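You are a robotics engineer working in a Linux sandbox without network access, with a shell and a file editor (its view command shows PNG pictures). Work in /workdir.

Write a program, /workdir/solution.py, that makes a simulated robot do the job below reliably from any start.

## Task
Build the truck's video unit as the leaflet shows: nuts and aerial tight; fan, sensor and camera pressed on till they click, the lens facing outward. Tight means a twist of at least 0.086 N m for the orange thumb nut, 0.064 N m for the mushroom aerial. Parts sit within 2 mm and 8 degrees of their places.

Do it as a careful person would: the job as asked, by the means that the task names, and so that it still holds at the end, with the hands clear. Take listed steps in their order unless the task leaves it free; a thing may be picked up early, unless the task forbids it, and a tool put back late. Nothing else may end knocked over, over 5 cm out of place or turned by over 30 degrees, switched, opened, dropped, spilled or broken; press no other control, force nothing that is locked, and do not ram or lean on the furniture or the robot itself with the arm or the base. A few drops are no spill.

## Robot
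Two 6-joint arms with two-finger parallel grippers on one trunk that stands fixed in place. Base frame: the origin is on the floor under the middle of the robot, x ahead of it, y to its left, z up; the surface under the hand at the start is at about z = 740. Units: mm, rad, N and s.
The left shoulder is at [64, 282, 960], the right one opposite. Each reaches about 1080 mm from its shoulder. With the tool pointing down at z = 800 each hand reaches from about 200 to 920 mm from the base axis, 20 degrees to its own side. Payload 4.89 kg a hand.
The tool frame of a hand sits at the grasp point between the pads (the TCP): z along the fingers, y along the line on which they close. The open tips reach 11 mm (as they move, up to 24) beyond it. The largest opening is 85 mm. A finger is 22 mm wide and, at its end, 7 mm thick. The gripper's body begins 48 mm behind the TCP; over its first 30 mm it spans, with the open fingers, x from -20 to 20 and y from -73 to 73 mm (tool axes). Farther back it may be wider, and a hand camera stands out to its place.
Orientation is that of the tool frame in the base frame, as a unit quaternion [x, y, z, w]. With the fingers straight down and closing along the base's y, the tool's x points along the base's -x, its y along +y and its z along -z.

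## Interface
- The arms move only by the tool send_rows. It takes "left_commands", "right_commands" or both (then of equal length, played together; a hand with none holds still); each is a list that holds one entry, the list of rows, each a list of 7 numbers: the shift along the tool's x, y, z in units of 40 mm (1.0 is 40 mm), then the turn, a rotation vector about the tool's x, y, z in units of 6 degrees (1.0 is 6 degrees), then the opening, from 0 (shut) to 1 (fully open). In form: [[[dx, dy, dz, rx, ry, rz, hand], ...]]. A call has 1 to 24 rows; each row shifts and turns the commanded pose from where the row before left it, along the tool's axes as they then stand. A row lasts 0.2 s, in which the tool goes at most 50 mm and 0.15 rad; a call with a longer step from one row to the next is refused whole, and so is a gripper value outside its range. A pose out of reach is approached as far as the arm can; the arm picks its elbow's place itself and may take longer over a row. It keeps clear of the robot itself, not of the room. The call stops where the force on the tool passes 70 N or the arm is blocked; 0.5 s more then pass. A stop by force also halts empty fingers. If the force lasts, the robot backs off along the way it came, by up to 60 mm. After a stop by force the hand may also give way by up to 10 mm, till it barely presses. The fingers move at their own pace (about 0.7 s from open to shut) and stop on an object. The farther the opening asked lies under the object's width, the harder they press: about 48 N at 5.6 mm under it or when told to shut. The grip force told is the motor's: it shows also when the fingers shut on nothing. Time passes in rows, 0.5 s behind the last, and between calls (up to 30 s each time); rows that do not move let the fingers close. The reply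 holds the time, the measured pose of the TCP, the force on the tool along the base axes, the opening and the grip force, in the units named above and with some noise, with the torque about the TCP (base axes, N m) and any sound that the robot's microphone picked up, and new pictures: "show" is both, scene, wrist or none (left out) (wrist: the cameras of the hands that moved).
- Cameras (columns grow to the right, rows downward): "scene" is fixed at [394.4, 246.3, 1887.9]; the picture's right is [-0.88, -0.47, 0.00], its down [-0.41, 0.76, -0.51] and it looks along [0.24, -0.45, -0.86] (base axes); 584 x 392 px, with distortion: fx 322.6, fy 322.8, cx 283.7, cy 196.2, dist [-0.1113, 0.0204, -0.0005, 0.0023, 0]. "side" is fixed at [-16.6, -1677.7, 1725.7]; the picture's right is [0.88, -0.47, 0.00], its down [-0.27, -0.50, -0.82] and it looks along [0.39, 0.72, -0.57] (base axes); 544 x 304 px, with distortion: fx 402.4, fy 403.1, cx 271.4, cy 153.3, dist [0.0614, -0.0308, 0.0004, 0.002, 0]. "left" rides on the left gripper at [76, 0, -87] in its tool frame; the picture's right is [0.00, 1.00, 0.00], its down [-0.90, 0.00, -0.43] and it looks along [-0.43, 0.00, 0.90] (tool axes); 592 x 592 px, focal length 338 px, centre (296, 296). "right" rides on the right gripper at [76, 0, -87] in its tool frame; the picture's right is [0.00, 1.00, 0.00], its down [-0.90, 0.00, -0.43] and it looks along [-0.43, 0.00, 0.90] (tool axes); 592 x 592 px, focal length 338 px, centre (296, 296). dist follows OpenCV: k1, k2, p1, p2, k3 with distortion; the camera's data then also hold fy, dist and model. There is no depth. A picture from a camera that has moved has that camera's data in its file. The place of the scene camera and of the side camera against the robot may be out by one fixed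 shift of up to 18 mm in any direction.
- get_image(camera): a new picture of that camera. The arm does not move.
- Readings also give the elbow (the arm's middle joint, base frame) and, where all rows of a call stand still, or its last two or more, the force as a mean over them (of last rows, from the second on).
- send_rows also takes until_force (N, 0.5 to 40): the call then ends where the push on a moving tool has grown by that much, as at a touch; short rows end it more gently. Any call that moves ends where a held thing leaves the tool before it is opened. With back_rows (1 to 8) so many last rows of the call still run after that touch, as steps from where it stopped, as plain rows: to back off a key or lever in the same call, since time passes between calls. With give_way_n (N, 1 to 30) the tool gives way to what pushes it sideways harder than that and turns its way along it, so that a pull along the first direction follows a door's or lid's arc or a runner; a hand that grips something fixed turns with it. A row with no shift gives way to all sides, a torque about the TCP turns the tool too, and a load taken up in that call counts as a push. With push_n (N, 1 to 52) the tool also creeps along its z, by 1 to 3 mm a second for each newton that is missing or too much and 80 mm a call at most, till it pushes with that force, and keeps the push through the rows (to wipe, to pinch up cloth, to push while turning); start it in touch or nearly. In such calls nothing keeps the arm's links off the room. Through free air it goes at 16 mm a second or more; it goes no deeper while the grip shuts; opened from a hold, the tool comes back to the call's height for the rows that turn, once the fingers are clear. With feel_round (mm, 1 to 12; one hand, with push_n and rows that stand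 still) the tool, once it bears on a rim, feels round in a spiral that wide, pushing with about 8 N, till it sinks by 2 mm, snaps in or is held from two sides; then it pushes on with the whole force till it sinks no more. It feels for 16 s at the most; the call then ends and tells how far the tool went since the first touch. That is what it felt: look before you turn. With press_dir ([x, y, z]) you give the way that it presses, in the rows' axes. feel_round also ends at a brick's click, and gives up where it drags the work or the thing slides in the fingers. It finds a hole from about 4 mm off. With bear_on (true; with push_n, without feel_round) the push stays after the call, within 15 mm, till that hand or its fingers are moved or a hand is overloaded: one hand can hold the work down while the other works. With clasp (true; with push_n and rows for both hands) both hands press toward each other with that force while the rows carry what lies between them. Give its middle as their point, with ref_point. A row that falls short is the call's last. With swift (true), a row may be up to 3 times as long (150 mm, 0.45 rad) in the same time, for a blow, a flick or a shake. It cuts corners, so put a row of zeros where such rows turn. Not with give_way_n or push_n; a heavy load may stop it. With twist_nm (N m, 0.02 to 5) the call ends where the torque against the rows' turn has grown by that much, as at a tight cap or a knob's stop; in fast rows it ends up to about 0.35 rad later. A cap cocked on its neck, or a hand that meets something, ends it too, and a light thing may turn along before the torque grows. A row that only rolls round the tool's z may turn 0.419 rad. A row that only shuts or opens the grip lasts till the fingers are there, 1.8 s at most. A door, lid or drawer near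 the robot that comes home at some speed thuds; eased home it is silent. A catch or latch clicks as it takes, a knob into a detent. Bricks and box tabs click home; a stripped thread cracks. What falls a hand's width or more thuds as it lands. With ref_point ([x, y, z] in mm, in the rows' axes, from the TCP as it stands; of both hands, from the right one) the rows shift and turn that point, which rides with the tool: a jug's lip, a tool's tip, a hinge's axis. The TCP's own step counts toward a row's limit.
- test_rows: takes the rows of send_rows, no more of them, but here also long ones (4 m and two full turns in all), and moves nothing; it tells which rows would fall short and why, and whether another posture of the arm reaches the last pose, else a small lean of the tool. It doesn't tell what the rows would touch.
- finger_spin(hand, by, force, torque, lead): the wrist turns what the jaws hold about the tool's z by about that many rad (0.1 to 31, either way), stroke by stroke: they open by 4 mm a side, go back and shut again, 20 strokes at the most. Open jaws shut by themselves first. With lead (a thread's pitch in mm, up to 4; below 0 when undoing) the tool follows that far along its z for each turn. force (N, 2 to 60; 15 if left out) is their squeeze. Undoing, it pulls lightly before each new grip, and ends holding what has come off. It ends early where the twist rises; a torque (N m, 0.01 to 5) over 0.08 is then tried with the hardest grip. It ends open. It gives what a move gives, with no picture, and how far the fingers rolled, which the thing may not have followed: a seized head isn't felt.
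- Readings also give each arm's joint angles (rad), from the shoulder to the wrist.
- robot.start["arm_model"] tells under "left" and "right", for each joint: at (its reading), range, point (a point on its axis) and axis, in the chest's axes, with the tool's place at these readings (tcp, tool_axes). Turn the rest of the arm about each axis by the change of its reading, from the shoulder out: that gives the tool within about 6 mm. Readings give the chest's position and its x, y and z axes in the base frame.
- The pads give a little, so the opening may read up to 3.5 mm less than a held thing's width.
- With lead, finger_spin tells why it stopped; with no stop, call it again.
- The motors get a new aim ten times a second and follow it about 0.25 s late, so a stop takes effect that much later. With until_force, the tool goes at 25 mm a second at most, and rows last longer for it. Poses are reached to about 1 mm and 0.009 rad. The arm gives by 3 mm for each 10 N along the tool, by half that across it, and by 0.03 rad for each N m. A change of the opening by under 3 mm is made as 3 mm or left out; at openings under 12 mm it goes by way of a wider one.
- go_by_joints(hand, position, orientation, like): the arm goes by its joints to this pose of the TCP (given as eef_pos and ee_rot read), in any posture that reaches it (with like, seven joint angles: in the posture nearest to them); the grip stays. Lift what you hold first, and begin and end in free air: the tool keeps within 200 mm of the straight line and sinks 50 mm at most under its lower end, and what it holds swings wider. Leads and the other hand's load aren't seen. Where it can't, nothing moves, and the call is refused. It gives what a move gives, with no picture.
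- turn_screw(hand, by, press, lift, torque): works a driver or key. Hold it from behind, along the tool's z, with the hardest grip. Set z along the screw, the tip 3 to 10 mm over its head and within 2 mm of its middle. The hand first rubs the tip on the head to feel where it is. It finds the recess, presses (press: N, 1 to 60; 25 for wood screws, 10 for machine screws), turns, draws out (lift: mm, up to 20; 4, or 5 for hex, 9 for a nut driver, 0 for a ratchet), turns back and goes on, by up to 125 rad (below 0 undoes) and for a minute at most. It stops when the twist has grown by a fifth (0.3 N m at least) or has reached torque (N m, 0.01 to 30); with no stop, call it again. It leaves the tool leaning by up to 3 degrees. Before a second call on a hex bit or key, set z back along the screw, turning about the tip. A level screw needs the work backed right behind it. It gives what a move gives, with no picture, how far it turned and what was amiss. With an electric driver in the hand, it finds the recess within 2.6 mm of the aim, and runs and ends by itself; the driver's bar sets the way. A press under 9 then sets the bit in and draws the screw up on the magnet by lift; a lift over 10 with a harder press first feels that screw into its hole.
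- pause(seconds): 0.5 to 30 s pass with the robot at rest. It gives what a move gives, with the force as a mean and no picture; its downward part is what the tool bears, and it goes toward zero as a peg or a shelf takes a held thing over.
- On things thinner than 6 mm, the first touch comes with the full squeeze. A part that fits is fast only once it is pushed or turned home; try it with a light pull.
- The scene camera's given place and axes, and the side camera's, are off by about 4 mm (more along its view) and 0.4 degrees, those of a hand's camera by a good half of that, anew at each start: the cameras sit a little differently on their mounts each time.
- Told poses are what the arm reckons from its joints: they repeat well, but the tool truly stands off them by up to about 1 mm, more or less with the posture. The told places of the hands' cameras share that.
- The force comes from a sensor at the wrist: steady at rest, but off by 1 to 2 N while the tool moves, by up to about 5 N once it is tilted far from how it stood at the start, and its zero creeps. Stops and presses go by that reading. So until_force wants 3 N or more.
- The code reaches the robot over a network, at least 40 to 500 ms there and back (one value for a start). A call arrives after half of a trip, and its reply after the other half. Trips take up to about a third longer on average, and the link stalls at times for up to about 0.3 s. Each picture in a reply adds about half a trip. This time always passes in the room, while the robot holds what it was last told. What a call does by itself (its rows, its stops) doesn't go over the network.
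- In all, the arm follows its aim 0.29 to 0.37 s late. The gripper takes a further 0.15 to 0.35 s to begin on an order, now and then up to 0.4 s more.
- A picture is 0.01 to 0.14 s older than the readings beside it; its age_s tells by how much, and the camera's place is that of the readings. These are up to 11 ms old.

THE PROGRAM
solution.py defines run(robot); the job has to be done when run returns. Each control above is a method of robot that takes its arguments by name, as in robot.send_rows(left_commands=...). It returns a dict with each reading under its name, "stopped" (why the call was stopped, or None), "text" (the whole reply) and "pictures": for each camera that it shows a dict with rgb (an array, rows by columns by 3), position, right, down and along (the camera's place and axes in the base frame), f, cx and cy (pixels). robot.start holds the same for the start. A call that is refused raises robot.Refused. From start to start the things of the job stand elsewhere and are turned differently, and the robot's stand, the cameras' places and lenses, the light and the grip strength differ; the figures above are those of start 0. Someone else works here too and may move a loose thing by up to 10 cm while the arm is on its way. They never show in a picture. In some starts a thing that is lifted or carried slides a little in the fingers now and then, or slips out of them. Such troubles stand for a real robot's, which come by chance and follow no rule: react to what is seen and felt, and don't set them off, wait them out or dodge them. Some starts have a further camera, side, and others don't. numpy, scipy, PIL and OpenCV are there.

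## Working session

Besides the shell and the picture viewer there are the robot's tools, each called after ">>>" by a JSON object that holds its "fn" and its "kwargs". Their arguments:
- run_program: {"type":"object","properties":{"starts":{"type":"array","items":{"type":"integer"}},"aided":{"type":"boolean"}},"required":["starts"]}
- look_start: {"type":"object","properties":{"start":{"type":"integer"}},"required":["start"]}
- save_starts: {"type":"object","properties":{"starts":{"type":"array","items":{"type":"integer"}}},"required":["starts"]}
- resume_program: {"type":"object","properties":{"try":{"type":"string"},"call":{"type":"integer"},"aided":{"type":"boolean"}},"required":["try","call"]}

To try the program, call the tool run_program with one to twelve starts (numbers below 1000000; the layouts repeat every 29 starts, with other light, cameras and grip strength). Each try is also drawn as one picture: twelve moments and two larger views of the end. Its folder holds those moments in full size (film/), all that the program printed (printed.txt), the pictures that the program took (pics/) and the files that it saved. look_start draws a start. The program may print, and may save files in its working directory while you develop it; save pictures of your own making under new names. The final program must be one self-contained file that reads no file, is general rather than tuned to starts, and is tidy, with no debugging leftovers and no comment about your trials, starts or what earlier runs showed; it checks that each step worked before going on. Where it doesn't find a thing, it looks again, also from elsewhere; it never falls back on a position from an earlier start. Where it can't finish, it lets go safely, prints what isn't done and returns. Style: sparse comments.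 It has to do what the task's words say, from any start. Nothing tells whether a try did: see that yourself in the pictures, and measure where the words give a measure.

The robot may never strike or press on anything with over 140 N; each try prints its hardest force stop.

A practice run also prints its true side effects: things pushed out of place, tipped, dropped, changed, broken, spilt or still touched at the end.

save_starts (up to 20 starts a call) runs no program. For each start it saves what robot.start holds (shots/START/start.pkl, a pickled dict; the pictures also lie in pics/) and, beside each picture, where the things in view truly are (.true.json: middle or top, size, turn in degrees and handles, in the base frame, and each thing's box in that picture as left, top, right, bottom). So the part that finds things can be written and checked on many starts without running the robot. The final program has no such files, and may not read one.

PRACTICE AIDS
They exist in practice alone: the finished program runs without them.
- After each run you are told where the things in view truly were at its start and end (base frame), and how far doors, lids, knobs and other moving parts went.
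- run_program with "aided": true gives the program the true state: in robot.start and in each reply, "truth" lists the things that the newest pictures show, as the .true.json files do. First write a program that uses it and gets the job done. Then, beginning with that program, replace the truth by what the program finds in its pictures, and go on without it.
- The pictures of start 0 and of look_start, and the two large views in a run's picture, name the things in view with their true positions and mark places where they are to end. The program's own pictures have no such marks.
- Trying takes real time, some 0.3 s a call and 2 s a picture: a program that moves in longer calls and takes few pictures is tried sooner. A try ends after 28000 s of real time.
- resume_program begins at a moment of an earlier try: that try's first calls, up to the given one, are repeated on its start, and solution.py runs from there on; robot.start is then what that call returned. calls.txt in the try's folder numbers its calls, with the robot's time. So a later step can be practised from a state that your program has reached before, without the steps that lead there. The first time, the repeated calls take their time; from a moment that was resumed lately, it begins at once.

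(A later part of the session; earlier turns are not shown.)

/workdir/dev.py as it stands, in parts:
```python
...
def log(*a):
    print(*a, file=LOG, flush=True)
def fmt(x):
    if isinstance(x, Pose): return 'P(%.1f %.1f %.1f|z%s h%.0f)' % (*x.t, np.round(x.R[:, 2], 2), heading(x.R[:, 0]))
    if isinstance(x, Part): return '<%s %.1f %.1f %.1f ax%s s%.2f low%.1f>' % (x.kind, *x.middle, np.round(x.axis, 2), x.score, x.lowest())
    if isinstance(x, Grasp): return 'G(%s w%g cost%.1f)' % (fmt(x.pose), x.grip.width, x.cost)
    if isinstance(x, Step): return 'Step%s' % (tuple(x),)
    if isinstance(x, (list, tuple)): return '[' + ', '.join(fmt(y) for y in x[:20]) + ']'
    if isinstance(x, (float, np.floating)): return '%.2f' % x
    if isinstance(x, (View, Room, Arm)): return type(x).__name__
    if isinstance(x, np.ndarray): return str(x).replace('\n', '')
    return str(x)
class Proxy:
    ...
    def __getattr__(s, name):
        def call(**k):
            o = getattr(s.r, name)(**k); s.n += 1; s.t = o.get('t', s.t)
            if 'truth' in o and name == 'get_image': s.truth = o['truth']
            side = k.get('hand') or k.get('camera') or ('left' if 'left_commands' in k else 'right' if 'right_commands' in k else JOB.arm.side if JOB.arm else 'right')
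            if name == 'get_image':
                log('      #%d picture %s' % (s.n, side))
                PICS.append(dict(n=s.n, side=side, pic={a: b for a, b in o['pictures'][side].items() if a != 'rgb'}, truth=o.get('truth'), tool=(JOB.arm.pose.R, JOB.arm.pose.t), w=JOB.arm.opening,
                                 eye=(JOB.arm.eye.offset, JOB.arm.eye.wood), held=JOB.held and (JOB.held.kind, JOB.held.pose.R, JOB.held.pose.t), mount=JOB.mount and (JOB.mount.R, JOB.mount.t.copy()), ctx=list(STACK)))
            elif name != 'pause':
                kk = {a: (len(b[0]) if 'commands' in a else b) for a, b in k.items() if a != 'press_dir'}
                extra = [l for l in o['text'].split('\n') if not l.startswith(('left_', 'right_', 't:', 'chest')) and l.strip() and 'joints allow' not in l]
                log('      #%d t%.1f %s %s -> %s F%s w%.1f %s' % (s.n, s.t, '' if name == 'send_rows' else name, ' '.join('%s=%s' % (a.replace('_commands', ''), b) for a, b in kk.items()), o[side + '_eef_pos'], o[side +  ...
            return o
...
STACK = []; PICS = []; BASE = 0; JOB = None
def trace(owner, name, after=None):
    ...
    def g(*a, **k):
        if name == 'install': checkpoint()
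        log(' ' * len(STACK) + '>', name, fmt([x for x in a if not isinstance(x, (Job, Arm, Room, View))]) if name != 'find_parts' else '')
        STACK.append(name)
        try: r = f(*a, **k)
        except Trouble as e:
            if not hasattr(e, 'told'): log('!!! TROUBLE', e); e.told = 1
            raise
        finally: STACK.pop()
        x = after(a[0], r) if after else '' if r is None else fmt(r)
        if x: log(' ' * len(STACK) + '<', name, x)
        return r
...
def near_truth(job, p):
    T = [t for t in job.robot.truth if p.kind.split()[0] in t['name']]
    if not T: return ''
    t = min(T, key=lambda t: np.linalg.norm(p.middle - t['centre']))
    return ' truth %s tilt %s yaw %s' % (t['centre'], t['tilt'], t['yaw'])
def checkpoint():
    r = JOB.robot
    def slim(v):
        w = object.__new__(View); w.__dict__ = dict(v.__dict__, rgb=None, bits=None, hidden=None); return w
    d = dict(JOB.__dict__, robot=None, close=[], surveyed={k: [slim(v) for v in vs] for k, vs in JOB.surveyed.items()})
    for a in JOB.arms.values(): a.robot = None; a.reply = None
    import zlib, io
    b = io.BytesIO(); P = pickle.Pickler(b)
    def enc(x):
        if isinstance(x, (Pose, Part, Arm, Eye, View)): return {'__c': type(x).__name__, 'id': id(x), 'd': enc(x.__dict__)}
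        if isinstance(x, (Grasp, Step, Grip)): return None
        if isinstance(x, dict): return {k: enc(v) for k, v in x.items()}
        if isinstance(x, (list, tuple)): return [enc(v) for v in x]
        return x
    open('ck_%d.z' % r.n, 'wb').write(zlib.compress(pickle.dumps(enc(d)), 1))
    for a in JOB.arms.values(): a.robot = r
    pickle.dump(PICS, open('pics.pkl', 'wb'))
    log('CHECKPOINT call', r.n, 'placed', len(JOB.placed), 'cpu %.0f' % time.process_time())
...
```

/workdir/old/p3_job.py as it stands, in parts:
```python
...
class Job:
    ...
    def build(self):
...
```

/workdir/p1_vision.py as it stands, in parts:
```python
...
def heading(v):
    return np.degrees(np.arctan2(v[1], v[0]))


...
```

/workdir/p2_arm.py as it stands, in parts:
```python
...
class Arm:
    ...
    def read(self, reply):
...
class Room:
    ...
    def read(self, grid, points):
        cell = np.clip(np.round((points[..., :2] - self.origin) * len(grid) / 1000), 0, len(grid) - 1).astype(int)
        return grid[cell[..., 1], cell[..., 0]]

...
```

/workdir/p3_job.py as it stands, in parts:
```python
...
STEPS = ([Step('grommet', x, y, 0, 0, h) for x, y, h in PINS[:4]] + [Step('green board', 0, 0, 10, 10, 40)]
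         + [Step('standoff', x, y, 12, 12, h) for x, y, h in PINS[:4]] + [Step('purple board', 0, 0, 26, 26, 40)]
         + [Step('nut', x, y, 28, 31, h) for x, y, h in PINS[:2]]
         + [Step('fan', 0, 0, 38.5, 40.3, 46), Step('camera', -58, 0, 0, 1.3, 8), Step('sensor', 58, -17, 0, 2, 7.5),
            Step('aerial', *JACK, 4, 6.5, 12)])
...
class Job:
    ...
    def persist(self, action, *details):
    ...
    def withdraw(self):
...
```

```bash
cd /workdir; cat p3_job.py
```

```text
# ---------------------------------------------------------------- the job

# where a part goes on the mount, and the heights of its underside when home, when it first bears, and when it meets its pin
Step = namedtuple('Step', 'kind x y seat bears entry')
STEPS = ([Step('grommet', x, y, 0, 0, h) for x, y, h in PINS[:4]] + [Step('green board', 0, 0, 10, 10, 40)]
         + [Step('standoff', x, y, 12, 12, h) for x, y, h in PINS[:4]] + [Step('purple board', 0, 0, 26, 26, 40)]
         + [Step('nut', x, y, 28, 31, h) for x, y, h in PINS[:2]]
         + [Step('fan', 0, 0, 38.5, 40.3, 46), Step('camera', -58, 0, 0, 1.3, 8), Step('sensor', 58, -17, 0, 2, 7.5),
            Step('aerial', *JACK, 4, 6.5, 12)])
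TIGHT = {'nut': .086, 'aerial': .064}
CLICKS = ('fan', 'camera', 'sensor')
SLANT = 40  # the hand's lean when it takes a lying part that is to be stood up
SLANT_TIP = {'grommet': -1, 'standoff': 0, 'nut': 8, 'aerial': 51}  # where along that part the finger tips go
SPIN_TIP = {'nut': 43, 'aerial': 58}  # the finger tips' height over the plate when they turn a part


class Job:
    def __init__(self, robot):
        self.robot = robot
        self.arms = {side: Arm(robot, side) for side in ('left', 'right')}
        self.arm = self.mount = self.clutter = self.held = self.grasp = self.lost_at = None
        self.plate_z, self.loose, self.placed, self.failed = {}, [], [], []
        self.searches = self.retries = 0
        self.chance = np.random.default_rng(0)

    # ---- moving about

    def park(self, arm):
        arm.move(Pose(arm.aim.R, np.r_[arm.aim.t[:2], max(arm.aim.t[2], 900)]))
        arm.move(Pose(DOWN, [430, 430 * arm.sign, 1050]))

    def use(self, side):
        arm = self.arms[side]
        if arm is not self.arm:
            self.park(self.arms['left' if side == 'right' else 'right'])
            self.arm = arm
            if side in self.plate_z:
                self.mount.t[2] = self.plate_z[side]
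        return arm

    def aloft(self, tool):
        """The pose, raised until hand and load pass over the whole unit."""
        points = np.vstack([hand_points(0, 85)] + (self.held.hulls() if self.held else []))
        ceiling = self.mount.t[2] + max([56] + [p.highest() + 9 for p in self.placed])
        return tool.shifted(EZ * max(ceiling - tool(points)[:, 2].min(), 0))

    def travel(self, target, opening=None):
        """Up, across, and to a halt at or above the target."""
        arm, start, end = self.arm, self.aloft(self.arm.aim), self.aloft(target)
        if start.t[2] > arm.aim.t[2] + 3:
            arm.move(start, pace=25)
        arm.move(end, opening)

    def look_from(self, tool):
        self.travel(self.arm.within_reach(self.aloft(tool)), None if self.held else 85)
        return self.arm.look()

    def facing(self, tool, point, slope):
        """The pose, aloft and shifted so that the camera sees the point at that slope to the fingers' direction."""
        tool = self.aloft(tool)
        sight = tool.R @ [-slope, 0, 1]
        return tool.shifted(point - tool(LENS) - sight * (point[2] - tool(LENS)[2]) / sight[2])

    def whim(self):
        """A little chance in the choices, so that a failed one isn't simply repeated."""
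        return 2 * self.retries * self.chance.random()

    # ---- what is known of the place

    def mounted(self):
        return [self.mount(h) for h in FITTINGS + [h for p in self.placed for h in p.hulls()]]

    def things(self, without=None):
        return [self.mount(h) for h in FIXTURE] + self.mounted() + [h for p in self.loose if p is not without for h in p.hulls()]

    def room(self, without=None):
        return Room(self.mount, self.things(without), self.clutter)

    def above(self, spot, size, margin=0):
        return (abs(self.mount.inv()(spot)[:2]) < size[:2] / 2 + margin).all()

    def in_bounds(self, spot):
        x, y, _ = spot - self.mount.t
        return -320 < x < 220 and abs(y) < 420

    def note(self, parts, views):
        noted = []
        for part in parts:
            near = best_views(views, part.middle) or views
            level = self.mount.t[2] - PLATE[2] - (0 if self.above(part.middle, BOARD) else BOARD[2])
            part = lay_flat(part, near, level)
            if 'board' in part.kind:
                square_up(part, near)
            noted.append(part)
        self.loose = noted + [p for p in self.loose
                              if all(np.linalg.norm(p.middle - q.middle) > (20 if p.kind == q.kind else 6) for q in noted)]
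        for view in views:
            self.clutter.carve(view, self.things()[1:])
        return noted

    # ---- looking

    def locate_mount(self):
        arm = self.use('right')
        for x, y in ((620, -20), (520, 60), (720, 60), (620, -200), (600, 200)):
            arm.move(arm.within_reach(Pose(DOWN, [x, y, 1060])), 85)
            self.mount = find_mount(arm.look())
            if self.mount:
                self.clutter = Clutter(self.mount.t)
                return
        raise Trouble('the mount was not found')

    def get_bearings(self, side):
        arm = self.use(side)
        views = []
        for R in (about(EZ, -75), about(EY, -22), np.eye(3), about(EX, -22 * arm.sign), about(EZ, 75)):
            R = R @ DOWN
            views.append(self.look_from(Pose(R, self.mount.t - R @ (LENS + 190 * unit(np.array([-.26, 0, .97]))))))
        learn_wood(arm.eye, self.mount, views)
        self.mount = calibrate(arm.eye, self.mount, views)
        self.plate_z[side] = self.mount.t[2]
        self.survey([(-60, 60 * arm.sign), (-60, 200 * arm.sign), (70, 200 * arm.sign), (70, 60 * arm.sign)], views[2:3])

    def survey(self, places, views=(), yaw=0):
        """Looks down from these places round the mount and notes the loose parts."""
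        views = list(views) + [self.look_from(Pose(about(EZ, yaw) @ DOWN, self.mount.t + [x, y, 140])) for x, y in places]
        self.note(find_parts(views, self.in_bounds, self.mounted()), views)

    def inspect(self, spot, kind):
        """Two close views of a spot; returns the parts of that kind that they show."""
        arm = self.arm
        for yaw in np.array([0, 45, 90, 135]) * arm.sign + 35 * (self.retries % 3):
            R = about(EZ, -yaw) @ DOWN
            over = np.r_[spot[:2], self.mount.t[2] + 95 + 25 * self.above(spot, PLATE, 20)]
            poses = [Pose(R, over - R @ [x, y, 0]) for x, y in ((68, 0), (0, 30 * arm.sign))]
            if all(arm.solve(p) is not None and p.t[0] < self.mount.t[0] + 175 for p in poses):
                break
        views = [self.look_from(p) for p in poses]
        self.loose = [p for p in self.loose if np.hypot(*(p.middle - spot)[:2]) > 45]
        found = find_parts(views, lambda s: self.in_bounds(s) and np.hypot(*(s - spot)[:2]) < 130, self.mounted())
        if self.above(spot, PLATE, 30) and not any(p.kind == kind for p in found):
            found += self.fallen_on_mount(views, kind)
        return [p for p in self.note(found, views) if p.kind == kind]

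    def fallen_on_mount(self, views, kind):
        alike = [p for p in self.placed if CLUES[p.kind][0] == CLUES[kind][0]]
        known = [self.mount(h) for h in FITTINGS[-1:] + [h for p in alike for h in p.hulls()]]
        found = find_parts(views, lambda s: self.above(s, PLATE, 30), known, [kind], self.mount.t[2] + np.array([0, 12, 26, 38]))
        seats = np.array([self.mount([x, y, 0])[:2] for x, y, _ in PINS[:4]])
        return [p for p in found if p.score > .25 and np.linalg.norm(seats - p.middle[:2], axis=1).min() > 4]

    def search(self, kind):
        """Looks where a part was last lost, or else over all the work, from new places each time."""
        if self.lost_at is not None:
            spot, self.lost_at = self.lost_at, None
            x, y, _ = spot - self.mount.t
            self.survey([(min(x + dx, 130), y + dy) for dx, dy in ((-10, -45), (70, 45))])
            if self.above(spot, PLATE, 70) and not any(p.kind == kind for p in self.loose):
                self.inspect(self.mount.t, kind)
            return
        self.searches += 1
        shift, yaw = [(0, 0), (-45, 30), (25, -30), (-100, 0)][self.searches // 2 % 4]
        arm = self.use(self.arm.side if self.searches % 2 else 'left' if self.arm.side == 'right' else 'right')
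        self.survey([(x + shift, y * arm.sign) for x, y in ((-70, 20), (-70, 170), (-70, 300), (60, 300), (60, 170), (60, 20))], yaw=yaw)
        if not any(p.kind == kind for p in self.loose):
            self.inspect(self.mount([40 * (-1) ** self.searches, 0, 0]), kind)

    def locate(self, kind):
        """A loose part of that kind, just seen from close by."""
        def bother(part):
            far_side = (part.middle[1] > 0) != (self.arm.side == 'left')
            return far_side + 3 * len(self.shunned(part)) + 10 * max(.35 - part.score, 0) + 2 * (angle(part.axis, EZ) > 20)

        for _ in range(7):
            known = [p for p in self.loose if p.kind == kind]
            if not known:
                self.search(kind)
                continue
            part = min(known, key=bother)
            if abs(part.middle[1]) > 60 and np.hypot(*(part.middle - self.arm.pivots[0])[:2]) > 780:
                self.use('left' if part.middle[1] > 0 else 'right')
            elif len(self.shunned(part)) == 2 and abs(part.middle[1]) < 150:
                self.use('left' if self.arm.side == 'right' else 'right')
            seen = [p for p in self.inspect(part.middle, kind) if np.hypot(*(p.middle - part.middle)[:2]) < 35]
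            if seen:
                return min(seen, key=lambda p: np.linalg.norm(p.middle - part.middle))
            self.lost_at = part.middle
        raise Trouble(f'no {kind} was found')

    def shunned(self, part):
        return [closing for spot, closing in self.failed if np.linalg.norm(spot - part.middle) < 12]

    def check_hold(self, view):
        """Measures how the part sits in the hand, and takes it out of the view."""
        tool = view.tool
        held = self.held.within(tool)
        tries = [fit(held.kind, held.pose.shifted(tool.R @ [slid, 0, 0]), [view], (3, .7, .3), (1, 5, 1), tool.R, (7, 5, 3, 2, 2))
                 for slid in (0, 3.5, -3.5)]
        best = max(tries, key=lambda p: p.score * (1.15 if p is tries[0] else 1))
        if best.score > .12:
            self.held = best.within(tool.inv())
        view.hidden = view.hidden | view.cover(self.held.within(tool).hulls(), 6)

    def check_mount(self, view):
        """Measures where the mount stands now; tells whether the view showed it well."""
        for spans in ((8, 5, 3, 2, 2), (24, 16, 10, 6, 3, 2)):
            seen = fit('plate', self.mount, [view], (4, 4, .05), (.01, .01, 3), spans=spans, riders=self.placed)
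            if seen.score > .25:
                self.mount = seen.pose
                return True
        return False

    def find_mount_again(self):
        arm = self.arm
        arm.move(self.aloft(arm.aim))
        arm.move(arm.within_reach(Pose(DOWN, self.mount.t + [20, 0, 230])))
        view = arm.look()
        seen = find_mount(view)
        if seen:
            turn = (heading(seen.R[:, 0]) - heading(self.mount.R[:, 0]) + 90) % 180 - 90
            self.mount = Pose(about(EZ, turn) @ self.mount.R, np.r_[seen.t[:2], self.mount.t[2]])
        self.check_mount(view)

    # ---- taking and setting down

    def take(self, part):
        arm, room = self.arm, self.room()
        grasp = plan_grasp(arm, part, self.room(without=part), self.shunned(part))
        self.failed.append((part.middle, EZ if grasp is None else grasp.pose.R[:, 1]))
        if grasp is None:
            raise Trouble(f'there is no way to take the {part.kind}')
        hand = grasp.pose(hand_points(grasp.grip.width, grasp.grip.width + SPARE))
        drop = 5 + max(-room.gap(hand, 4), part.highest() - hand[:, 2].min())
        ready = grasp.pose.shifted(EZ * drop)
        self.travel(ready, grasp.grip.width + SPARE)
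        if grasp.risk > .5 and arm.move(ready, pace=5, until=5):
            raise Trouble(f'the hand met something near the {part.kind}')
        arm.settle(ready, EZ * 24, within=.7)
        self.close_on(part, grasp, drop)
        self.failed.pop()

    def close_on(self, part, grasp, drop):
        arm = self.arm
        if arm.lower(drop, until=4):
            if arm.pose.t[2] > grasp.pose.t[2] + 2.5:
                raise Trouble(f'the fingers met something over the {part.kind}')
            arm.rise(.8)
        arm.jaws(0)
        if not -3.5 < arm.opening - grasp.grip.width < 1.5:
            raise Trouble(f'the fingers did not get the {part.kind}')
        pose = arm.pose.inv() * part.pose
        middle, closing = pose(grasp.grip.contact.mean(0)), pose.R @ grasp.axis
        self.held = Part(part.kind, pose.turned(swing(closing, EY * np.sign(closing[1])), middle).shifted(-EY * middle[1]))
        self.grasp, arm.holds, self.lost_at = grasp, arm.opening, None
        self.loose.remove(part)

    def let_go(self):
        self.arm.jaws(self.grasp.grip.width + SPARE)
        self.held = None

    def level_attitude(self, lean):
        """The held part's rotation with its axis as nearly that far from upright as the hand can bring it."""
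        axis = self.held.axis
        askew = angle(axis, -EZ)
        across = EY if abs(axis[1]) < .5 else EX
        lean = np.clip(lean, askew - 52, askew + 55)
        up = min((about(across, a) @ axis for a in (lean, -lean)), key=lambda u: u[2] - .1 * u[0])
        return swing(DOWN @ up, EZ) @ DOWN @ self.held.pose.R

    def free_place(self, attitude, holds):
        """A pose on the open board for the held part in that attitude, with room for the hand in each of the holds."""
        arm, room, kind, grip = self.arm, self.room(), self.held.kind, self.grasp.grip
        level = room.table + BOARD[2]
        spots = self.mount(box(np.arange(-210, 211, 15), np.arange(-75, 76, 15), [-PLATE[2]]))
        wish = (self.mount.t + [0, 130 * arm.sign, 0] + arm.pose.t) / 2
        spots = spots[np.argsort(np.linalg.norm(spots - wish, axis=1) + [30 * self.whim() for _ in spots])]
        hand = hand_points(grip.width, grip.width + SPARE)
        for radius in (grip.width / 2 + 28, grip.width / 2 + 14):
            disc = np.vstack([ring(r, 0, n=int(r)) for r in np.arange(4, radius, 5)])
            for spot in spots[(abs(room.over(spots[:, None] + disc, 4)) < .5).all(1)]:
                places = []
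                for yaw in range(0, 360, 30):
                    part = Part(kind, Pose(about(EZ, yaw) @ attitude, spot))
                    part.pose.t += np.r_[(spot - part.pose(grip.contact.mean(0)))[:2], level - part.lowest()]
                    tools = [part.pose * h.inv() for h in holds]
                    body = np.vstack(part.hulls())
                    points = np.vstack([t(hand) for t in tools] + [body])
                    over = room.over(points, 9)
                    open_board = points[:, 2] - over < level + .5
                    if (open_board | (over > 8)).all() and abs(room.over(body, 1) - body[:, 2] + level).max() < .5 and room.risk(points) < .5:
                        places.append((angle(tools[0].R[:, 0], arm.pose.R[:, 0]), yaw, part.pose, tools))
                for _, _, pose, tools in sorted(places):
                    if all(arm.solve(t) is not None and arm.solve(self.aloft(t)) is not None for t in tools):
                        return pose
        raise Trouble('there is no free place on the board')

    def set_down(self, place):
        """Lowers the held part till it touches the board, opens, and returns the part as it then rests."""
        arm = self.arm
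        self.check_hold(self.look_from(place * self.held.pose.inv()))
        arm.move((place * self.held.pose.inv()).shifted(EZ * 12), pace=25)
        if not arm.lower(20, until=3):
            raise Trouble('the board was not felt')
        part = self.held.within(arm.pose)
        part.pose.t[2] = place.t[2]
        part.score = 1
        self.let_go()
        self.loose.append(part)
        return part

    def put_aside(self):
        """Sets the held part down on the board, turned as near to the way that it is wanted as may be."""
        kind, tilt = self.held.kind, angle(self.arm.pose.R @ self.held.axis, EZ)
        lean = 0 if kind not in ROUND or kind in SPACERS and angle(self.held.axis, -EZ) < 35 and tilt < 50 else 86.5 if kind == 'aerial' else 90
        self.set_down(self.free_place(self.level_attitude(lean), [self.held.pose]))

    def slant(self):
        """Lays the part down and takes it again with the hand leaning toward its top, so that it can be stood up."""
        arm, held, grip = self.arm, self.held, self.grasp.grip
        axis, up = about(EY, SLANT) @ EX, about(EY, SLANT) @ -EZ
        rise = 11 * np.sin(np.radians(SLANT)) + 1.2 - grip.width / 2
        hold = Pose(swing(held.axis, axis) @ held.pose.R, EZ * tip_z(grip.width) - axis * SLANT_TIP[held.kind] - up * rise)
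        part = self.set_down(self.free_place(self.level_attitude(86.5 if held.kind == 'aerial' else 90), [held.pose, hold]))
        part.pose = part.pose.turned(swing(part.axis, unit(part.axis * [1, 1, 0]) + EZ * .06 * (held.kind == 'aerial')), part.middle)
        part.pose.t[2] += self.mount.t[2] - PLATE[2] - part.lowest()
        tool = part.pose * hold.inv()
        arm.rise(3)
        arm.settle(tool.shifted(EZ * 3), EZ * 24, within=.7)
        self.close_on(part, self.grasp._replace(pose=tool), 3)

    def fetch(self, kind):
        """Ends with a part of that kind in the hand, held so that it can go onto its pin."""
        for _ in range(4):
            part = self.locate(kind)
            self.take(part)
            held, grip, tilt = self.held, self.grasp.grip, angle(part.axis, EZ)
            if kind in SPACERS and (held.axis[0] < 0 if abs(tilt - 90) < 40 else tilt > 90):
                held.pose = held.pose * Pose(DOWN, EZ * HEIGHT[kind])
            tips = held.pose.inv()(hand_points(grip.width, grip.width)[:28])[:, 2].min()
            if kind in ROUND and grip.floor and abs(tilt - 90) < 40:
                if held.axis[0] > 0 and (part.flat or kind != 'nut'):
                    return self.slant()
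            elif kind != 'nut' and grip.floor and angle(held.axis, -EZ) < 20 and -1.5 < tips - grip.floor < 3:
                return None
            self.put_aside()
        raise Trouble(f'the {kind} could not be taken the right way up')

    # ---- fitting

    def sighting(self, seat):
        """From where the camera sees the unit with the hand turned as it will be at that seat."""
        tool = self.mount * seat * self.held.pose.inv()
        return self.facing(tool, self.mount([0, 0, 10]), .22 + .0036 * angle(tool.R[:, 2], -EZ))

    def seat_for(self, step):
        """The held part's pose on the mount (in the mount's frame), and how far short of it the fingers must stop."""
        arm, room, width = self.arm, self.room(), self.grasp.grip.width
        hand, options = hand_points(width, width + SPARE), []
        for yaw in [0] if step.kind == 'camera' else [0, 180] if 'board' in step.kind else range(0, 360, 10):
            seat = Pose(about(EZ, yaw), [step.x, step.y, step.bears])
            tool = self.mount * seat * self.held.pose.inv()
            short = max(.8 - room.gap(tool(hand)), 0)
            points = tool(hand) + EZ * short
            cost = (.6 * short - .3 * min(room.gap(points, 4), 0) + room.risk(points) + 3 * max(-tool.R[0, 2], 0) + self.whim()
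                    + .006 * angle(tool.R[:, 0], arm.pose.R[:, 0]) + .01 * np.linalg.norm(self.sighting(seat).t - arm.pose.t))
            if short < (step.entry - step.bears - 7 if step.kind in SPACERS else 1.5):
                options.append((cost, yaw, seat, short, tool))
        for _, _, seat, short, tool in sorted(options):
            if all(arm.solve(pose) is not None for pose in (tool, self.aloft(tool), self.sighting(seat))):
                return seat, short
        self.put_aside()
        raise Trouble(f'the {step.kind} does not reach its place as it is held')

    def height(self):
        """The height of the held part's underside over the plate."""
        return self.arm.pose(self.held.pose.t)[2] - self.mount.t[2]

    def thread_on(self, step):
        """Brings the held part down its pin till it bears; returns its pose on the mount."""
        arm = self.arm
        inside = (PINS[2][2] if 'board' in step.kind else step.entry) - 3
        for _ in range(3):
            seat, short = self.seat_for(step)
            view = self.look_from(self.sighting(seat))
            self.check_hold(view)
            if not self.check_mount(view):
                self.find_mount_again()
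            hover = (self.mount * seat * self.held.pose.inv()).shifted(EZ * (step.entry - step.bears + 8))
            self.travel(hover)
            arm.settle(hover, self.held.pose.t)
            goal = step.bears + short
            if not arm.lower(12, until=8, pace=2) and self.height() < inside + .5:
                arm.lower(self.height() - goal + (1.5 if short < .5 else 0), until=8, pace=4 if step.kind in SPACERS else 3)
            if self.height() > goal + 1.5:
                arm.push(12, rows=5 + int(self.height() - goal) // 4)
            early = self.height() - step.entry
            if self.height() > inside and early < 2.5:
                arm.push(8, rows=2, feel_round=4)
            if self.height() < inside:
                return seat
            if early > 1.2:  # it hangs lower in the fingers than was thought: shift it along the line of sight
                sight = self.held.middle - LENS
                self.held.pose = self.held.pose.shifted(sight * min(early, 8) / -(arm.pose.R @ sight)[2])
            self.retries += 1
        self.put_aside()
        raise Trouble(f'the {step.kind} did not go onto its pin')

    def confirm(self, step, seat):
        """Looks whether the part that was let go sits on its pin."""
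        arm, place = self.arm, self.mount(seat.t)
        yaws = sorted(range(-90, 91, 45), key=lambda a: angle(about(EZ, a) @ -EX, arm.pose.R[:, 0]))
        for yaw in yaws[:3]:
            view = self.look_from(self.facing(Pose(about(EZ, yaw) @ DOWN, place + EZ * 70), (place + self.mount.t) / 2, .27))
            self.placed.append(Part(step.kind, seat))
            self.check_mount(view)
            self.placed.pop()
            for up in range(0, int(step.entry - step.bears) - 4, 4) if step.kind in SPACERS else [0]:
                pose = self.mount * seat.shifted(EZ * up)
                seen = fit(step.kind, pose, [view], (1, 1, 2), (3, 3, 3), spans=(4, 3, 2))
                if self.sits(seen, pose, view):
                    self.placed.append(Part(step.kind, seat))
                    return
        self.lost_at = place
        raise Trouble(f'the {step.kind} does not sit on its pin')

    def sits(self, seen, pose, view):
        colour = 'white' if seen.kind == 'camera' else CLUES[seen.kind][0]
        top = ring(.37 * GRIPS[seen.kind][0].width, HEIGHT[seen.kind] - 1) if 'board' not in seen.kind else ring(19, 2)
        return view.share(colour, seen.pose(top)) > .4 and seen.score > .15 and np.linalg.norm(seen.pose.t - pose.t) < 3.5

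    def come_down_on(self, step, tips, opening, roll=0):
        """Takes the empty hand to above a mounted part, with its wrist near that roll; returns the pose with the tips at that height."""
        arm = self.arm
        poses = [Pose(about(EZ, yaw) @ DOWN, self.mount([step.x, step.y, tips + tip_z(opening)])) for yaw in range(0, 360, 15)]
        rolls = [(abs(arm.spin * q[5] - roll), i) for i, p in enumerate(poses) if (q := arm.solve(p)) is not None]
        if not rolls:
            raise Trouble(f'the {step.kind} is out of reach')
        self.travel(poses[min(rolls)[1]], opening)
        return poses[min(rolls)[1]]

    def tighten(self, step):
        arm, width = self.arm, GRIPS[step.kind][0].width
        tool = self.come_down_on(step, SPIN_TIP[step.kind], width + SPARE, roll=-2)
        drop = step.bears + HEIGHT[step.kind] + 4 - SPIN_TIP[step.kind]
        arm.settle(tool.shifted(EZ * drop), EZ * 24)
        if arm.lower(drop, until=5):
            raise Trouble(f'the fingers met something over the {step.kind}')
        arm.jaws(0)
        if abs(arm.opening - width) > 3:
            raise Trouble(f'the fingers did not get the {step.kind}')
        arm.push(5, rows=12, roll=.3, twist_nm=TIGHT[step.kind])
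        arm.jaws(width + SPARE)
        stops = 0
        for _ in range(7):
            arm.settle(Pose(arm.pose.R, tool.t), EZ * 24)
            reply = arm.twirl(3 if stops else 18, 1.5 * TIGHT[step.kind])
            if 'nothing' in reply['text']:
                break
            stops = stops + 1 if 'rose to the torque' in reply['text'] else 0
            if stops == 2:
                return
        raise Trouble(f'the {step.kind} did not come tight')

    def press(self, step, snaps):
        """Presses on the part with the shut fingers, unless it has clicked since there were that many clicks."""
        arm = self.arm
        for force in (30, 52, 52):
            if arm.snaps > snaps:
                return
            if force == 30 or arm.aim.t[2] > arm.pose.t[2] - 20:
                arm.settle(self.come_down_on(step, step.bears + HEIGHT[step.kind] + 5, 0, arm.spin * arm.joints[5]), EZ * 24)
                arm.lower(9, until=5)
            arm.push(force, rows=8)
        if arm.snaps == snaps:
            raise Trouble(f'the {step.kind} did not click')

    def install(self, index):
        step, snaps = STEPS[index], None
        if len(self.placed) == index:
            if not self.held:
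                self.fetch(step.kind)
            snaps = self.arm.snaps
            seat = self.thread_on(step)
            if step.kind in CLICKS:
                self.arm.push(15)
            self.let_go()
        else:
            seat = self.placed.pop().pose
        self.confirm(step, seat)
        if step.kind in TIGHT:
            self.tighten(step)
        elif step.kind in CLICKS:
            self.press(step, self.arm.snaps if snaps is None else snaps)
        self.placed[-1].pose.t[2] = step.seat

    def recover(self):
        arm = self.arm
        self.retries += 1
        if not arm.holds:
            self.held, self.lost_at = None, arm.pose(EZ * 24) if self.lost_at is None else self.lost_at
            if arm.grip == 0:
                arm.jaws(arm.opening + SPARE)
        arm.move(self.aloft(arm.aim), pace=20)

    def persist(self, action, *details):
        for tries_left in range(6, -1, -1):
            try:
                if tries_left < 6 and self.mount:
                    self.recover()
                return action(*details)
            except (Trouble, self.robot.Refused) as trouble:
                print(f'{trouble}{"; trying again" if tries_left else ""}')
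        raise Trouble('no try is left')

    def withdraw(self):
        for action in (self.put_aside if self.held else None, self.let_go if self.held else None):
            try:
                if action and self.held:
                    action()
            except (Trouble, self.robot.Refused) as trouble:
                print(trouble)
        self.park(self.arm)


def run(robot):
    job, done = Job(robot), 0
    try:
        job.persist(job.locate_mount)
        for side in ('right', 'left'):
            job.persist(job.get_bearings, side)
        while done < len(STEPS):
            job.retries = 0
            job.persist(job.install, done)
            done += 1
    except Trouble:
        print('Not done:', ', '.join(step.kind for step in STEPS[done:]))
    job.withdraw()
```

```bash
cd /workdir; cat rp.py; cat lg.sh; cat t2.py; cat ds.py; ls runs; ls runs/010_start0 | head -30
```

```text
import pickle,zlib,glob,cv2,numpy as np,os,re
import core
from core import *
np.set_printoptions(precision=2,suppress=True,linewidth=200)
def D(run,s): return '/workdir/runs/%s_start%d/'%(run,s)
def pics(run,s):
    P=pickle.load(open(D(run,s)+'pics.pkl','rb'))
    F=sorted((f for f in glob.glob(D(run,s)+'pics/*.png') if '/000_' not in f),key=lambda f:int(f.split('/')[-1].split('_')[0]))
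    for m,f in zip(P,F): m['file']=f
    return P
def mkview(run,s,m,eye=None):
    f=m['file']
    pic=dict(m['pic'],rgb=cv2.imread(f)[...,::-1].copy())
    if eye is None: eye=Eye(); eye.offset,eye.wood=m['eye']
    v=View(pic,eye,Pose(*m['tool']),m['w']); v.meta=m
    return v
def restore(run,s,call):
    seen={}
    def dec(x):
        if isinstance(x,dict) and '__c' in x:
            if x['id'] not in seen:
                seen[x['id']]=o=object.__new__(getattr(core,x['__c'])); o.__dict__=dec(x['d'])
            return seen[x['id']]
        if isinstance(x,dict): return {k:dec(v) for k,v in x.items()}
        if isinstance(x,list): return [dec(v) for v in x]
        return x
    cks=sorted(int(f.split('ck_')[1][:-2]) for f in glob.glob(D(run,s)+'ck_*.z'))
    c=max([c for c in cks if c<=call] or cks[:1])
    job=object.__new__(Job); job.__dict__=dec(pickle.loads(zlib.decompress(open(D(run,s)+'ck_%d.z'%c,'rb').read())))
    return job
def grid(ims,cols):
    ims=list(ims)
    while len(ims)%cols: ims.append(ims[0]*0)
    return np.vstack([np.hstack(ims[i:i+cols]) for i in range(0,len(ims),cols)])
def cropat(im,u,h,n):
    A=np.array([[n/(2*h),0,n/2-.5-u[0]*n/(2*h)],[0,n/(2*h),n/2-.5-u[1]*n/(2*h)]])
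    return cv2.warpAffine(im,A,(n,n),flags=cv2.INTER_CUBIC)
def draw(view,part,h=None,n=200,centre=None,gain=1):
    c=part.middle if centre is None else centre
    u=view.project(c); h=(h or 12+HEIGHT[part.kind]*.45+(22 if 'board' in part.kind else 8 if part.kind in('fan','sensor') else 0))*338/view.depth(c)
    im=cropat(np.uint8(np.clip(view.rgb*float(gain),0,255)),u,h,n).copy(); k=n/(2*h)
    for p,X,nn in outline(SHAPES[part.kind],part.pose,view):
        for q in (view.project(X)-u)*k+n/2-.5: cv2.circle(im,tuple(np.int32(q*8)),6,(0,255,255),-1,cv2.LINE_AA,3)
    return im
def label(im,t,y=12): cv2.putText(im,t,(3,y),0,.42,(0,0,0),3); cv2.putText(im,t,(3,y),0,.42,(255,255,255),1); return im
def save(im,f='v/a.png'): cv2.imwrite('/workdir/'+f,im[...,::-1])
NAME={'red grommet':'grommet','brass standoff':'standoff','orange thumb nut':'nut','mushroom aerial':'aerial','green power board':'green board','purple transmitter board':'purple board','round fan':'fan','yellow position sensor':'sensor','white camera':'camera'}
#!/bin/bash
# lg.sh RUN START FROM TO
sed -n "${3:-1},${4:-99999}p" runs/${1}_start${2}/log.txt | grep -v "> height\|find_parts\|> inspect\|> check_\|> plan_grasp\|> let_go\|> take\|> close_on\|> seat_for\|> free_place\|picture\|> locate\|< thread_on\|> fetch" | sed -E 's/(left|right) joints allow[^]]*\]//; s/the force on the tool changed by as much.*got/TOUCH/; s/\(left hand\)//; s/; the commanded pose is now the measured one/ SYNC/; s/^ +//; s/  +/ /g' | cut -c1-${W:-230}
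from dv import *
import time,sys
kinds=sys.argv[1].split(','); N=int(sys.argv[2]) if len(sys.argv)>2 else 10
ims=[]
for s in S:
    d=getviews(s)
    for t in d['start_truth']:
        k=NAME.get(t['name'])
        if k not in kinds: continue
        vs=partviews(d,t['name'],t['centre'])
        if not vs: continue
        tt=[x for v in vs for x in v['truth'] if x['name']==t['name']]
        if not tt: continue
        t=min(tt,key=lambda x:np.linalg.norm(np.array(x['centre'])-t['centre']))
        views=[v['view'] for v in vs]; c=np.array(t['centre'])
        col,lo,hi,_=CLUES[k]
        sp=[(np.linalg.norm(p-c),p,y,v) for v in views for p,a,y in patches(v,(likeness(col,*tones(np.float32(v.rgb),v.eye.wood))>.5)&(v.hidden==0),751+10*(k=='camera')) if lo<a<hi]
        if not sp: print(s,k,'no patch'); continue
        _,p,y,v=min(sp,key=lambda x:x[0])
        P=fit_best(k,guesses(k,v,p,y),views)
        ims.append(np.hstack([draw(v,P,n=175) for v in views]))
        cv2.putText(ims[-1],'%d %.2f c%.2f t%.0f/%d low%.1f'%(s,P.score,colour_match(k,P.pose,views),angle(P.axis,EZ),t['tilt'],P.lowest()),(3,12),0,.45,(255,255,255),1)
        cv2.putText(ims[-1],'%.1f %.1f %.1f'%tuple(P.middle-c),(3,170),0,.45,(255,255,255),1)
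cv2.imwrite('v/a.png',grid(ims[:N],5)[...,::-1])
import pickle,cv2,glob,numpy as np
def load(s,run='007'):
    d=pickle.load(open(f'/workdir/runs/{run}_start{s}/data.pkl','rb'))
    for v in d['data']: v['pic']['rgb']=cv2.imdecode(v['pic'].pop('png'),1)
    return d
S=[0,3,6,12,13,16,19,20,21,26]
def proj(p,X):
    d=np.asarray(X,float)-p['position']; z=d@p['along']
    return np.stack([p['cx']+p['f']*(d@p['right'])/z,p['cy']+p['f']*(d@p['down'])/z],-1),z
def cropat(im,u,h,n):
    A=np.array([[n/(2*h),0,n/2-.5-u[0]*n/(2*h)],[0,n/(2*h),n/2-.5-u[1]*n/(2*h)]])
    return cv2.warpAffine(im,A,(n,n),flags=cv2.INTER_CUBIC)
def grid(ims,cols):
    ims=list(ims)
    while len(ims)%cols: ims.append(ims[0]*0)
    return np.vstack([np.hstack(ims[i:i+cols]) for i in range(0,len(ims),cols)])
def partviews(d,name,xy):
    return [v for v in d['data'] if v['tag']=='part:%s:%d,%d'%(name,xy[0],xy[1])]
def find(d,key):
    return [t for t in d['start_truth'] if key in t['name']]
003_start0
004_start0
005_start0
006_start1
006_start2
006_start4
006_start8
007_start0
007_start12
007_start13
007_start16
007_start19
007_start20
007_start21
007_start26
007_start3
007_start6
008_start0
009_start0
009_start13
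009_start19
009_start3
010_start0
010_start12
010_start13
010_start19
010_start21
010_start26
010_start3
010_start6
calls.txt
ck_1006.z
ck_1036.z
ck_1213.z
ck_128.z
ck_1394.z
ck_1441.z
ck_1463.z
ck_157.z
ck_1692.z
ck_1940.z
ck_197.z
ck_2169.z
ck_223.z
ck_247.z
ck_278.z
ck_310.z
ck_338.z
ck_368.z
ck_415.z
ck_506.z
ck_540.z
ck_575.z
ck_61.z
ck_628.z
ck_660.z
ck_74.z
ck_889.z
ck_99.z
film
```

View /workdir/start0/pics/000_right.png

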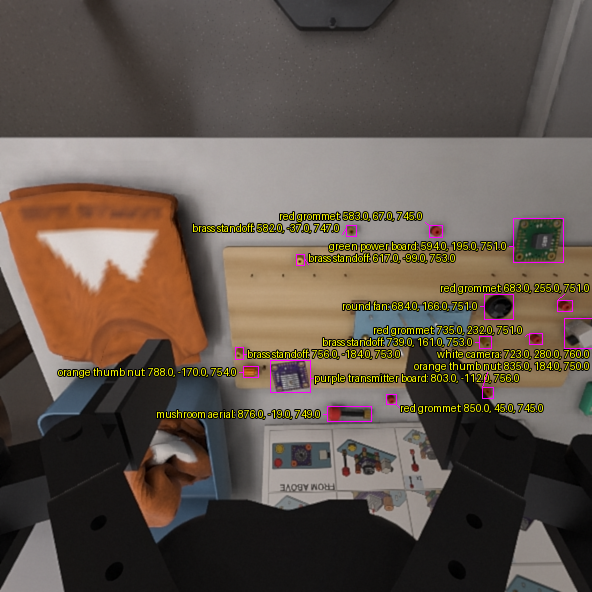

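```bash
cd /workdir; cp dev.py old/dev.py; python - <<'E'
s=open('dev.py').read()
a=s.index('def checkpoint():')
s=s[:a]+'''CLASSES = ('Pose', 'Part', 'Arm', 'Eye', 'Clutter')
def checkpoint(index):
    import zlib
    def enc(x):
        if type(x).__name__ in CLASSES: return {'__c': type(x).__name__, 'id': id(x), 'd': enc({k: v for k, v in x.__dict__.items() if k != 'robot'})}
        if isinstance(x, (Grasp, Grip)): return {'__t': type(x).__name__, 'v': enc(list(x))}
        if isinstance(x, dict): return {k: enc(v) for k, v in x.items()}
        if isinstance(x, (list, tuple)): return [enc(v) for v in x]
        return x
    open('ck_%d.z' % JOB.robot.n, 'wb').write(zlib.compress(pickle.dumps(enc(dict(JOB.__dict__, robot=None, index=index))), 1))
    pickle.dump(PICS, open('pics.pkl', 'wb'))
    log('CHECKPOINT call', JOB.robot.n, 'step', index, 't%.0f' % JOB.robot.t, 'cpu %.0f' % time.process_time())
def restore(path, robot):
    import zlib
    seen = {}
    def dec(x):
        if isinstance(x, dict) and '__t' in x: return globals()[x['__t']](*dec(x['v']))
        if isinstance(x, dict) and '__c' in x:
            if x['id'] not in seen:
                seen[x['id']] = o = object.__new__(globals()[x['__c']]); o.__dict__ = dec(x['d'])
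            return seen[x['id']]
        if isinstance(x, dict): return {k: dec(v) for k, v in x.items()}
        if isinstance(x, list): return [dec(v) for v in x]
        return x
    job = object.__new__(Job); job.__dict__ = dec(pickle.loads(zlib.decompress(open(path, 'rb').read())))
    job.robot = robot
    for a in job.arms.values(): a.robot = robot
    return job
for n in 'install fetch take slant set_down put_aside free_place seat_for thread_on height inspect search recover get_bearings press tighten confirm find_mount_again fallen_on_mount withdraw'.split():
    if hasattr(Job, n): trace(Job, n)
trace(Job, 'locate', lambda j, r: fmt(r) + near_truth(j, r))
trace(Job, 'note')
trace(Job, 'sits')
trace(Job, 'check_hold', lambda j, r: fmt(j.held))
trace(Job, 'close_on', lambda j, r: fmt(j.held))
trace(Job, 'check_mount', lambda j, r: fmt(j.mount) + ' yaw %.2f %s' % (heading(j.mount.R[:, 0]), r))
trace(globals(), 'plan_grasp')
real_run, RealJob = run, Job
def run(robot):
    global LOG, JOB, BASE, Job
    LOG = open('log.txt', 'w')
    if RESUME: BASE = int(RESUME.split('ck_')[1][:-2])
    p = Proxy(robot)
    try:
        if RESUME:
            JOB = restore(RESUME, p)
            for index in range(JOB.index, min(STOP, len(STEPS))):
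                JOB.retries = 0
                JOB.persist(JOB.install, index)
            JOB.withdraw()
        else:
            JOB = RealJob(p); Job = lambda r: JOB
            del STEPS[STOP:]
            real_run(p)
    except BaseException:
        log(traceback.format_exc()); print(traceback.format_exc()[-300:])
    pickle.dump(PICS, open('pics.pkl', 'wb'))
    print('placed', len(JOB.placed), 't %.0f' % p.t, 'cpu %.0f' % time.process_time())
'''
s=s.replace("if name == 'install': checkpoint()","if name == 'install': checkpoint(a[1])")
s=s.replace("isinstance(x, (Job, Arm, Room, View))]) if name != 'find_parts'","isinstance(x, (RealJob, Arm, Room, View))]) if name != 'note'")
s=s.replace("            if 'truth' in o and name","            if s.t > CAP: raise KeyboardInterrupt('time cap')\n            if 'truth' in o and name")
s=s.replace("'G(%s w%g cost%.1f)' % (fmt(x.pose), x.grip.width, x.cost)","'G(%s w%g cost%.1f risk%.1f)' % (fmt(x.pose), x.grip.width, x.cost, x.risk)")
s=s.replace("ctx=list(STACK)))","ctx=list(STACK), placed=[(p.kind, p.pose.R, p.pose.t.copy()) for p in JOB.placed]))")
open('dev.py','w').write(s)
r=open('rp.py').read()
r=r.replace("        if isinstance(x,dict) and '__c' in x:","        if isinstance(x,dict) and '__t' in x: return getattr(core,x['__t'])(*dec(x['v']))\n        if isinstance(x,dict) and '__c' in x:")
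open('rp.py','w').write(r)
E
cat > build.sh <<'E'
#!/bin/bash
# [CAP=s] [EXTRA=file] build.sh [STOP] [RESUME]   |  build.sh final
cd /workdir
cat p1_vision.py p2_arm.py p3_job.py > core.py
if [ "$1" = final ]; then cp core.py solution.py; exit; fi
{ cat core.py; echo "STOP=${1:-99}; RESUME='${2}'; CAP=${CAP:-2200}"; [ -n "$EXTRA" ] && cat $EXTRA; cat dev.py; } > solution.py
python -c "import ast;ast.parse(open('solution.py').read())"
E
./build.sh; cat dv.py; sed -n 1,60p collect.py | head -80
```

```text
from ds import *
import p1_vision as V
from p1_vision import *
CAL=pickle.load(open('cal.pkl','rb'))
NAME={'red grommet':'grommet','brass standoff':'standoff','orange thumb nut':'nut','mushroom aerial':'aerial','green power board':'green board','purple transmitter board':'purple board','round fan':'fan','yellow position sensor':'sensor','white camera':'camera'}
def getviews(s):
    d=load(s); eyes={}
    for side in('left','right'):
        e=Eye(); e.offset=np.array(CAL[(s,side)][2]); eyes[side]=e
    for v in d['data']: v['view']=View(v['pic'],eyes[v['side']],Pose(v['R'],v['p']),v['w'])
    for side in eyes:
        c=CAL[(s,side)][0]; out=[]
        P=np.array([[x,y,746] for x in np.r_[-90:-50:4,50:90:4] for y in range(-100,100,4)])+[c[0],c[1],0]
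        for v in d['data']:
            if v['side']==side and v['tag']=='calib':
                u=v['view'].project(P); ok=v['view'].sees(u)
                out.append(np.array(tones(v['view'].sample(u[None])[0],np.zeros(3))).T[ok])
        eyes[side].wood=np.float32(np.median(np.vstack(out),0))
    return d
def draw(view,part,h=None,n=200,centre=None):
    c=part.middle if centre is None else centre
    u=view.project(c); h=(h or 12+HEIGHT[part.kind]*.45+(22 if 'board' in part.kind else 8 if part.kind in('fan','sensor') else 0))*338/view.depth(c)
    im=cropat(view.rgb,u,h,n).copy(); k=n/(2*h)
    for p,X,nn in outline(SHAPES[part.kind],part.pose,view):
        for q in (view.project(X)-u)*k+n/2-.5: cv2.circle(im,tuple(np.int32(q*8)),6,(0,255,255),-1,cv2.LINE_AA,3)
    return im
import numpy as np, cv2, pickle, time
from scipy.spatial.transform import Rotation as Rot
DOWN=np.diag([-1.,1.,-1.])
D=np.radians
def rz(a): return Rot.from_rotvec([0,0,a]).as_matrix()
def ry(a): return Rot.from_rotvec([0,a,0]).as_matrix()
def rx(a): return Rot.from_rotvec([a,0,0]).as_matrix()
CAM=np.array([76.,0,-87]); CAMR=np.array([[0,1,0],[-.9031,0,-.4294],[-.4294,0,.9031]]).T
def view_pose(t,R,dist,row):
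    d=CAMR@np.array([0,(row-296)/338.5,1]); d/=np.linalg.norm(d)
    return np.array(t,float)-R@(CAM+dist*d)
class Arm:
    def __init__(s,robot,side):
        s.r=robot; s.side=side; s.upd(robot.start); s.g=min(1,s.last[side+'_opening']/85); s.sync()
    def sync(s): s.cp=s.p.copy(); s.cR=s.R.copy()
    def upd(s,o):
        s.last=o
        s.p=np.array(o[s.side+'_eef_pos'],float); s.R=Rot.from_quat(o[s.side+'_ee_rot']).as_matrix()
    def rows(s,p,R,g,step=45,ang=0.14):
        rv=Rot.from_matrix(s.cR.T@R).as_rotvec(); d=np.array(p)-s.cp
        n=int(max(1,np.ceil(np.linalg.norm(d)/step),np.ceil(np.linalg.norm(rv)/ang)))
        out=[];Rc=s.cR
        for i in range(n):
            out.append([*(Rc.T@d/n/40),*(rv/n/np.radians(6)),g]); Rc=Rc@Rot.from_rotvec(rv/n).as_matrix()
        return [[float(x) for x in r] for r in out]
    def send(s,rows,**k):
        o=s.r.send_rows(**{s.side+'_commands':[rows]},**k); s.upd(o); return o
    def go(s,p,R=None,g=None,step=45,**k):
        if R is None: R=s.cR
        if g is not None: s.g=g
        rows=s.rows(p,R,s.g,step)
        for i in range(0,len(rows),24):
            o=s.send(rows[i:i+24],**k)
            if o['stopped']: break
        s.cp=np.array(p,float); s.cR=R
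        if o['stopped'] or np.linalg.norm(s.p-s.cp)>3: s.sync()
        return o
    def pic(s):
        o=s.r.get_image(camera=s.side); s.shot=o; return o['pictures'][s.side]
def run(robot):
    A={'left':Arm(robot,'left'),'right':Arm(robot,'right')}
    home={'left':[430,430,1050],'right':[430,-430,1050]}
    data=[]; known={}
    def snap(a,tag):
        p=a.pic(); T=a.shot.get('truth',[])
        for t in T: known[t['name']]=t
        p=dict(p); p['png']=cv2.imencode('.png',p.pop('rgb'))[1]
        data.append(dict(side=a.side,tag=tag,pic=p,truth=T,p=a.p.copy(),R=a.R.copy(),q=a.last[a.side+'_joint angles'],w=a.last[a.side+'_opening']))
        return T
    def reach(a,p):
        b=np.array([60,420 if a.side=='left' else -420]); d=np.array(p[:2])-b; n=np.linalg.norm(d)
        lim=np.hypot(np.sqrt(805**2-(p[2]+242-960)**2)+100,134)
        if n>lim: p=np.r_[b+d*lim/n,p[2]]
        return p
    A['left'].go(home['left'],DOWN)
    R=A['right']; R.go([620,-20,1060],DOWN); T=snap(R,'first')
    M=np.array(known['roof mount']['centre']) if 'roof mount' in known else np.array([680.,55,0]); M[2]=749
    parts=[t for t in T if t['name'].split()[-1] in('grommet','standoff','nut','fan','camera','sensor','aerial') or t['name'].startswith(('green','purple'))]
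    parts0=[t for t in robot.start['truth'] if t['name'].split()[-1] in('grommet','standoff','nut','fan','camera','sensor','aerial') or t['name'].startswith(('green','purple'))]
    for side in('right','left'):
```

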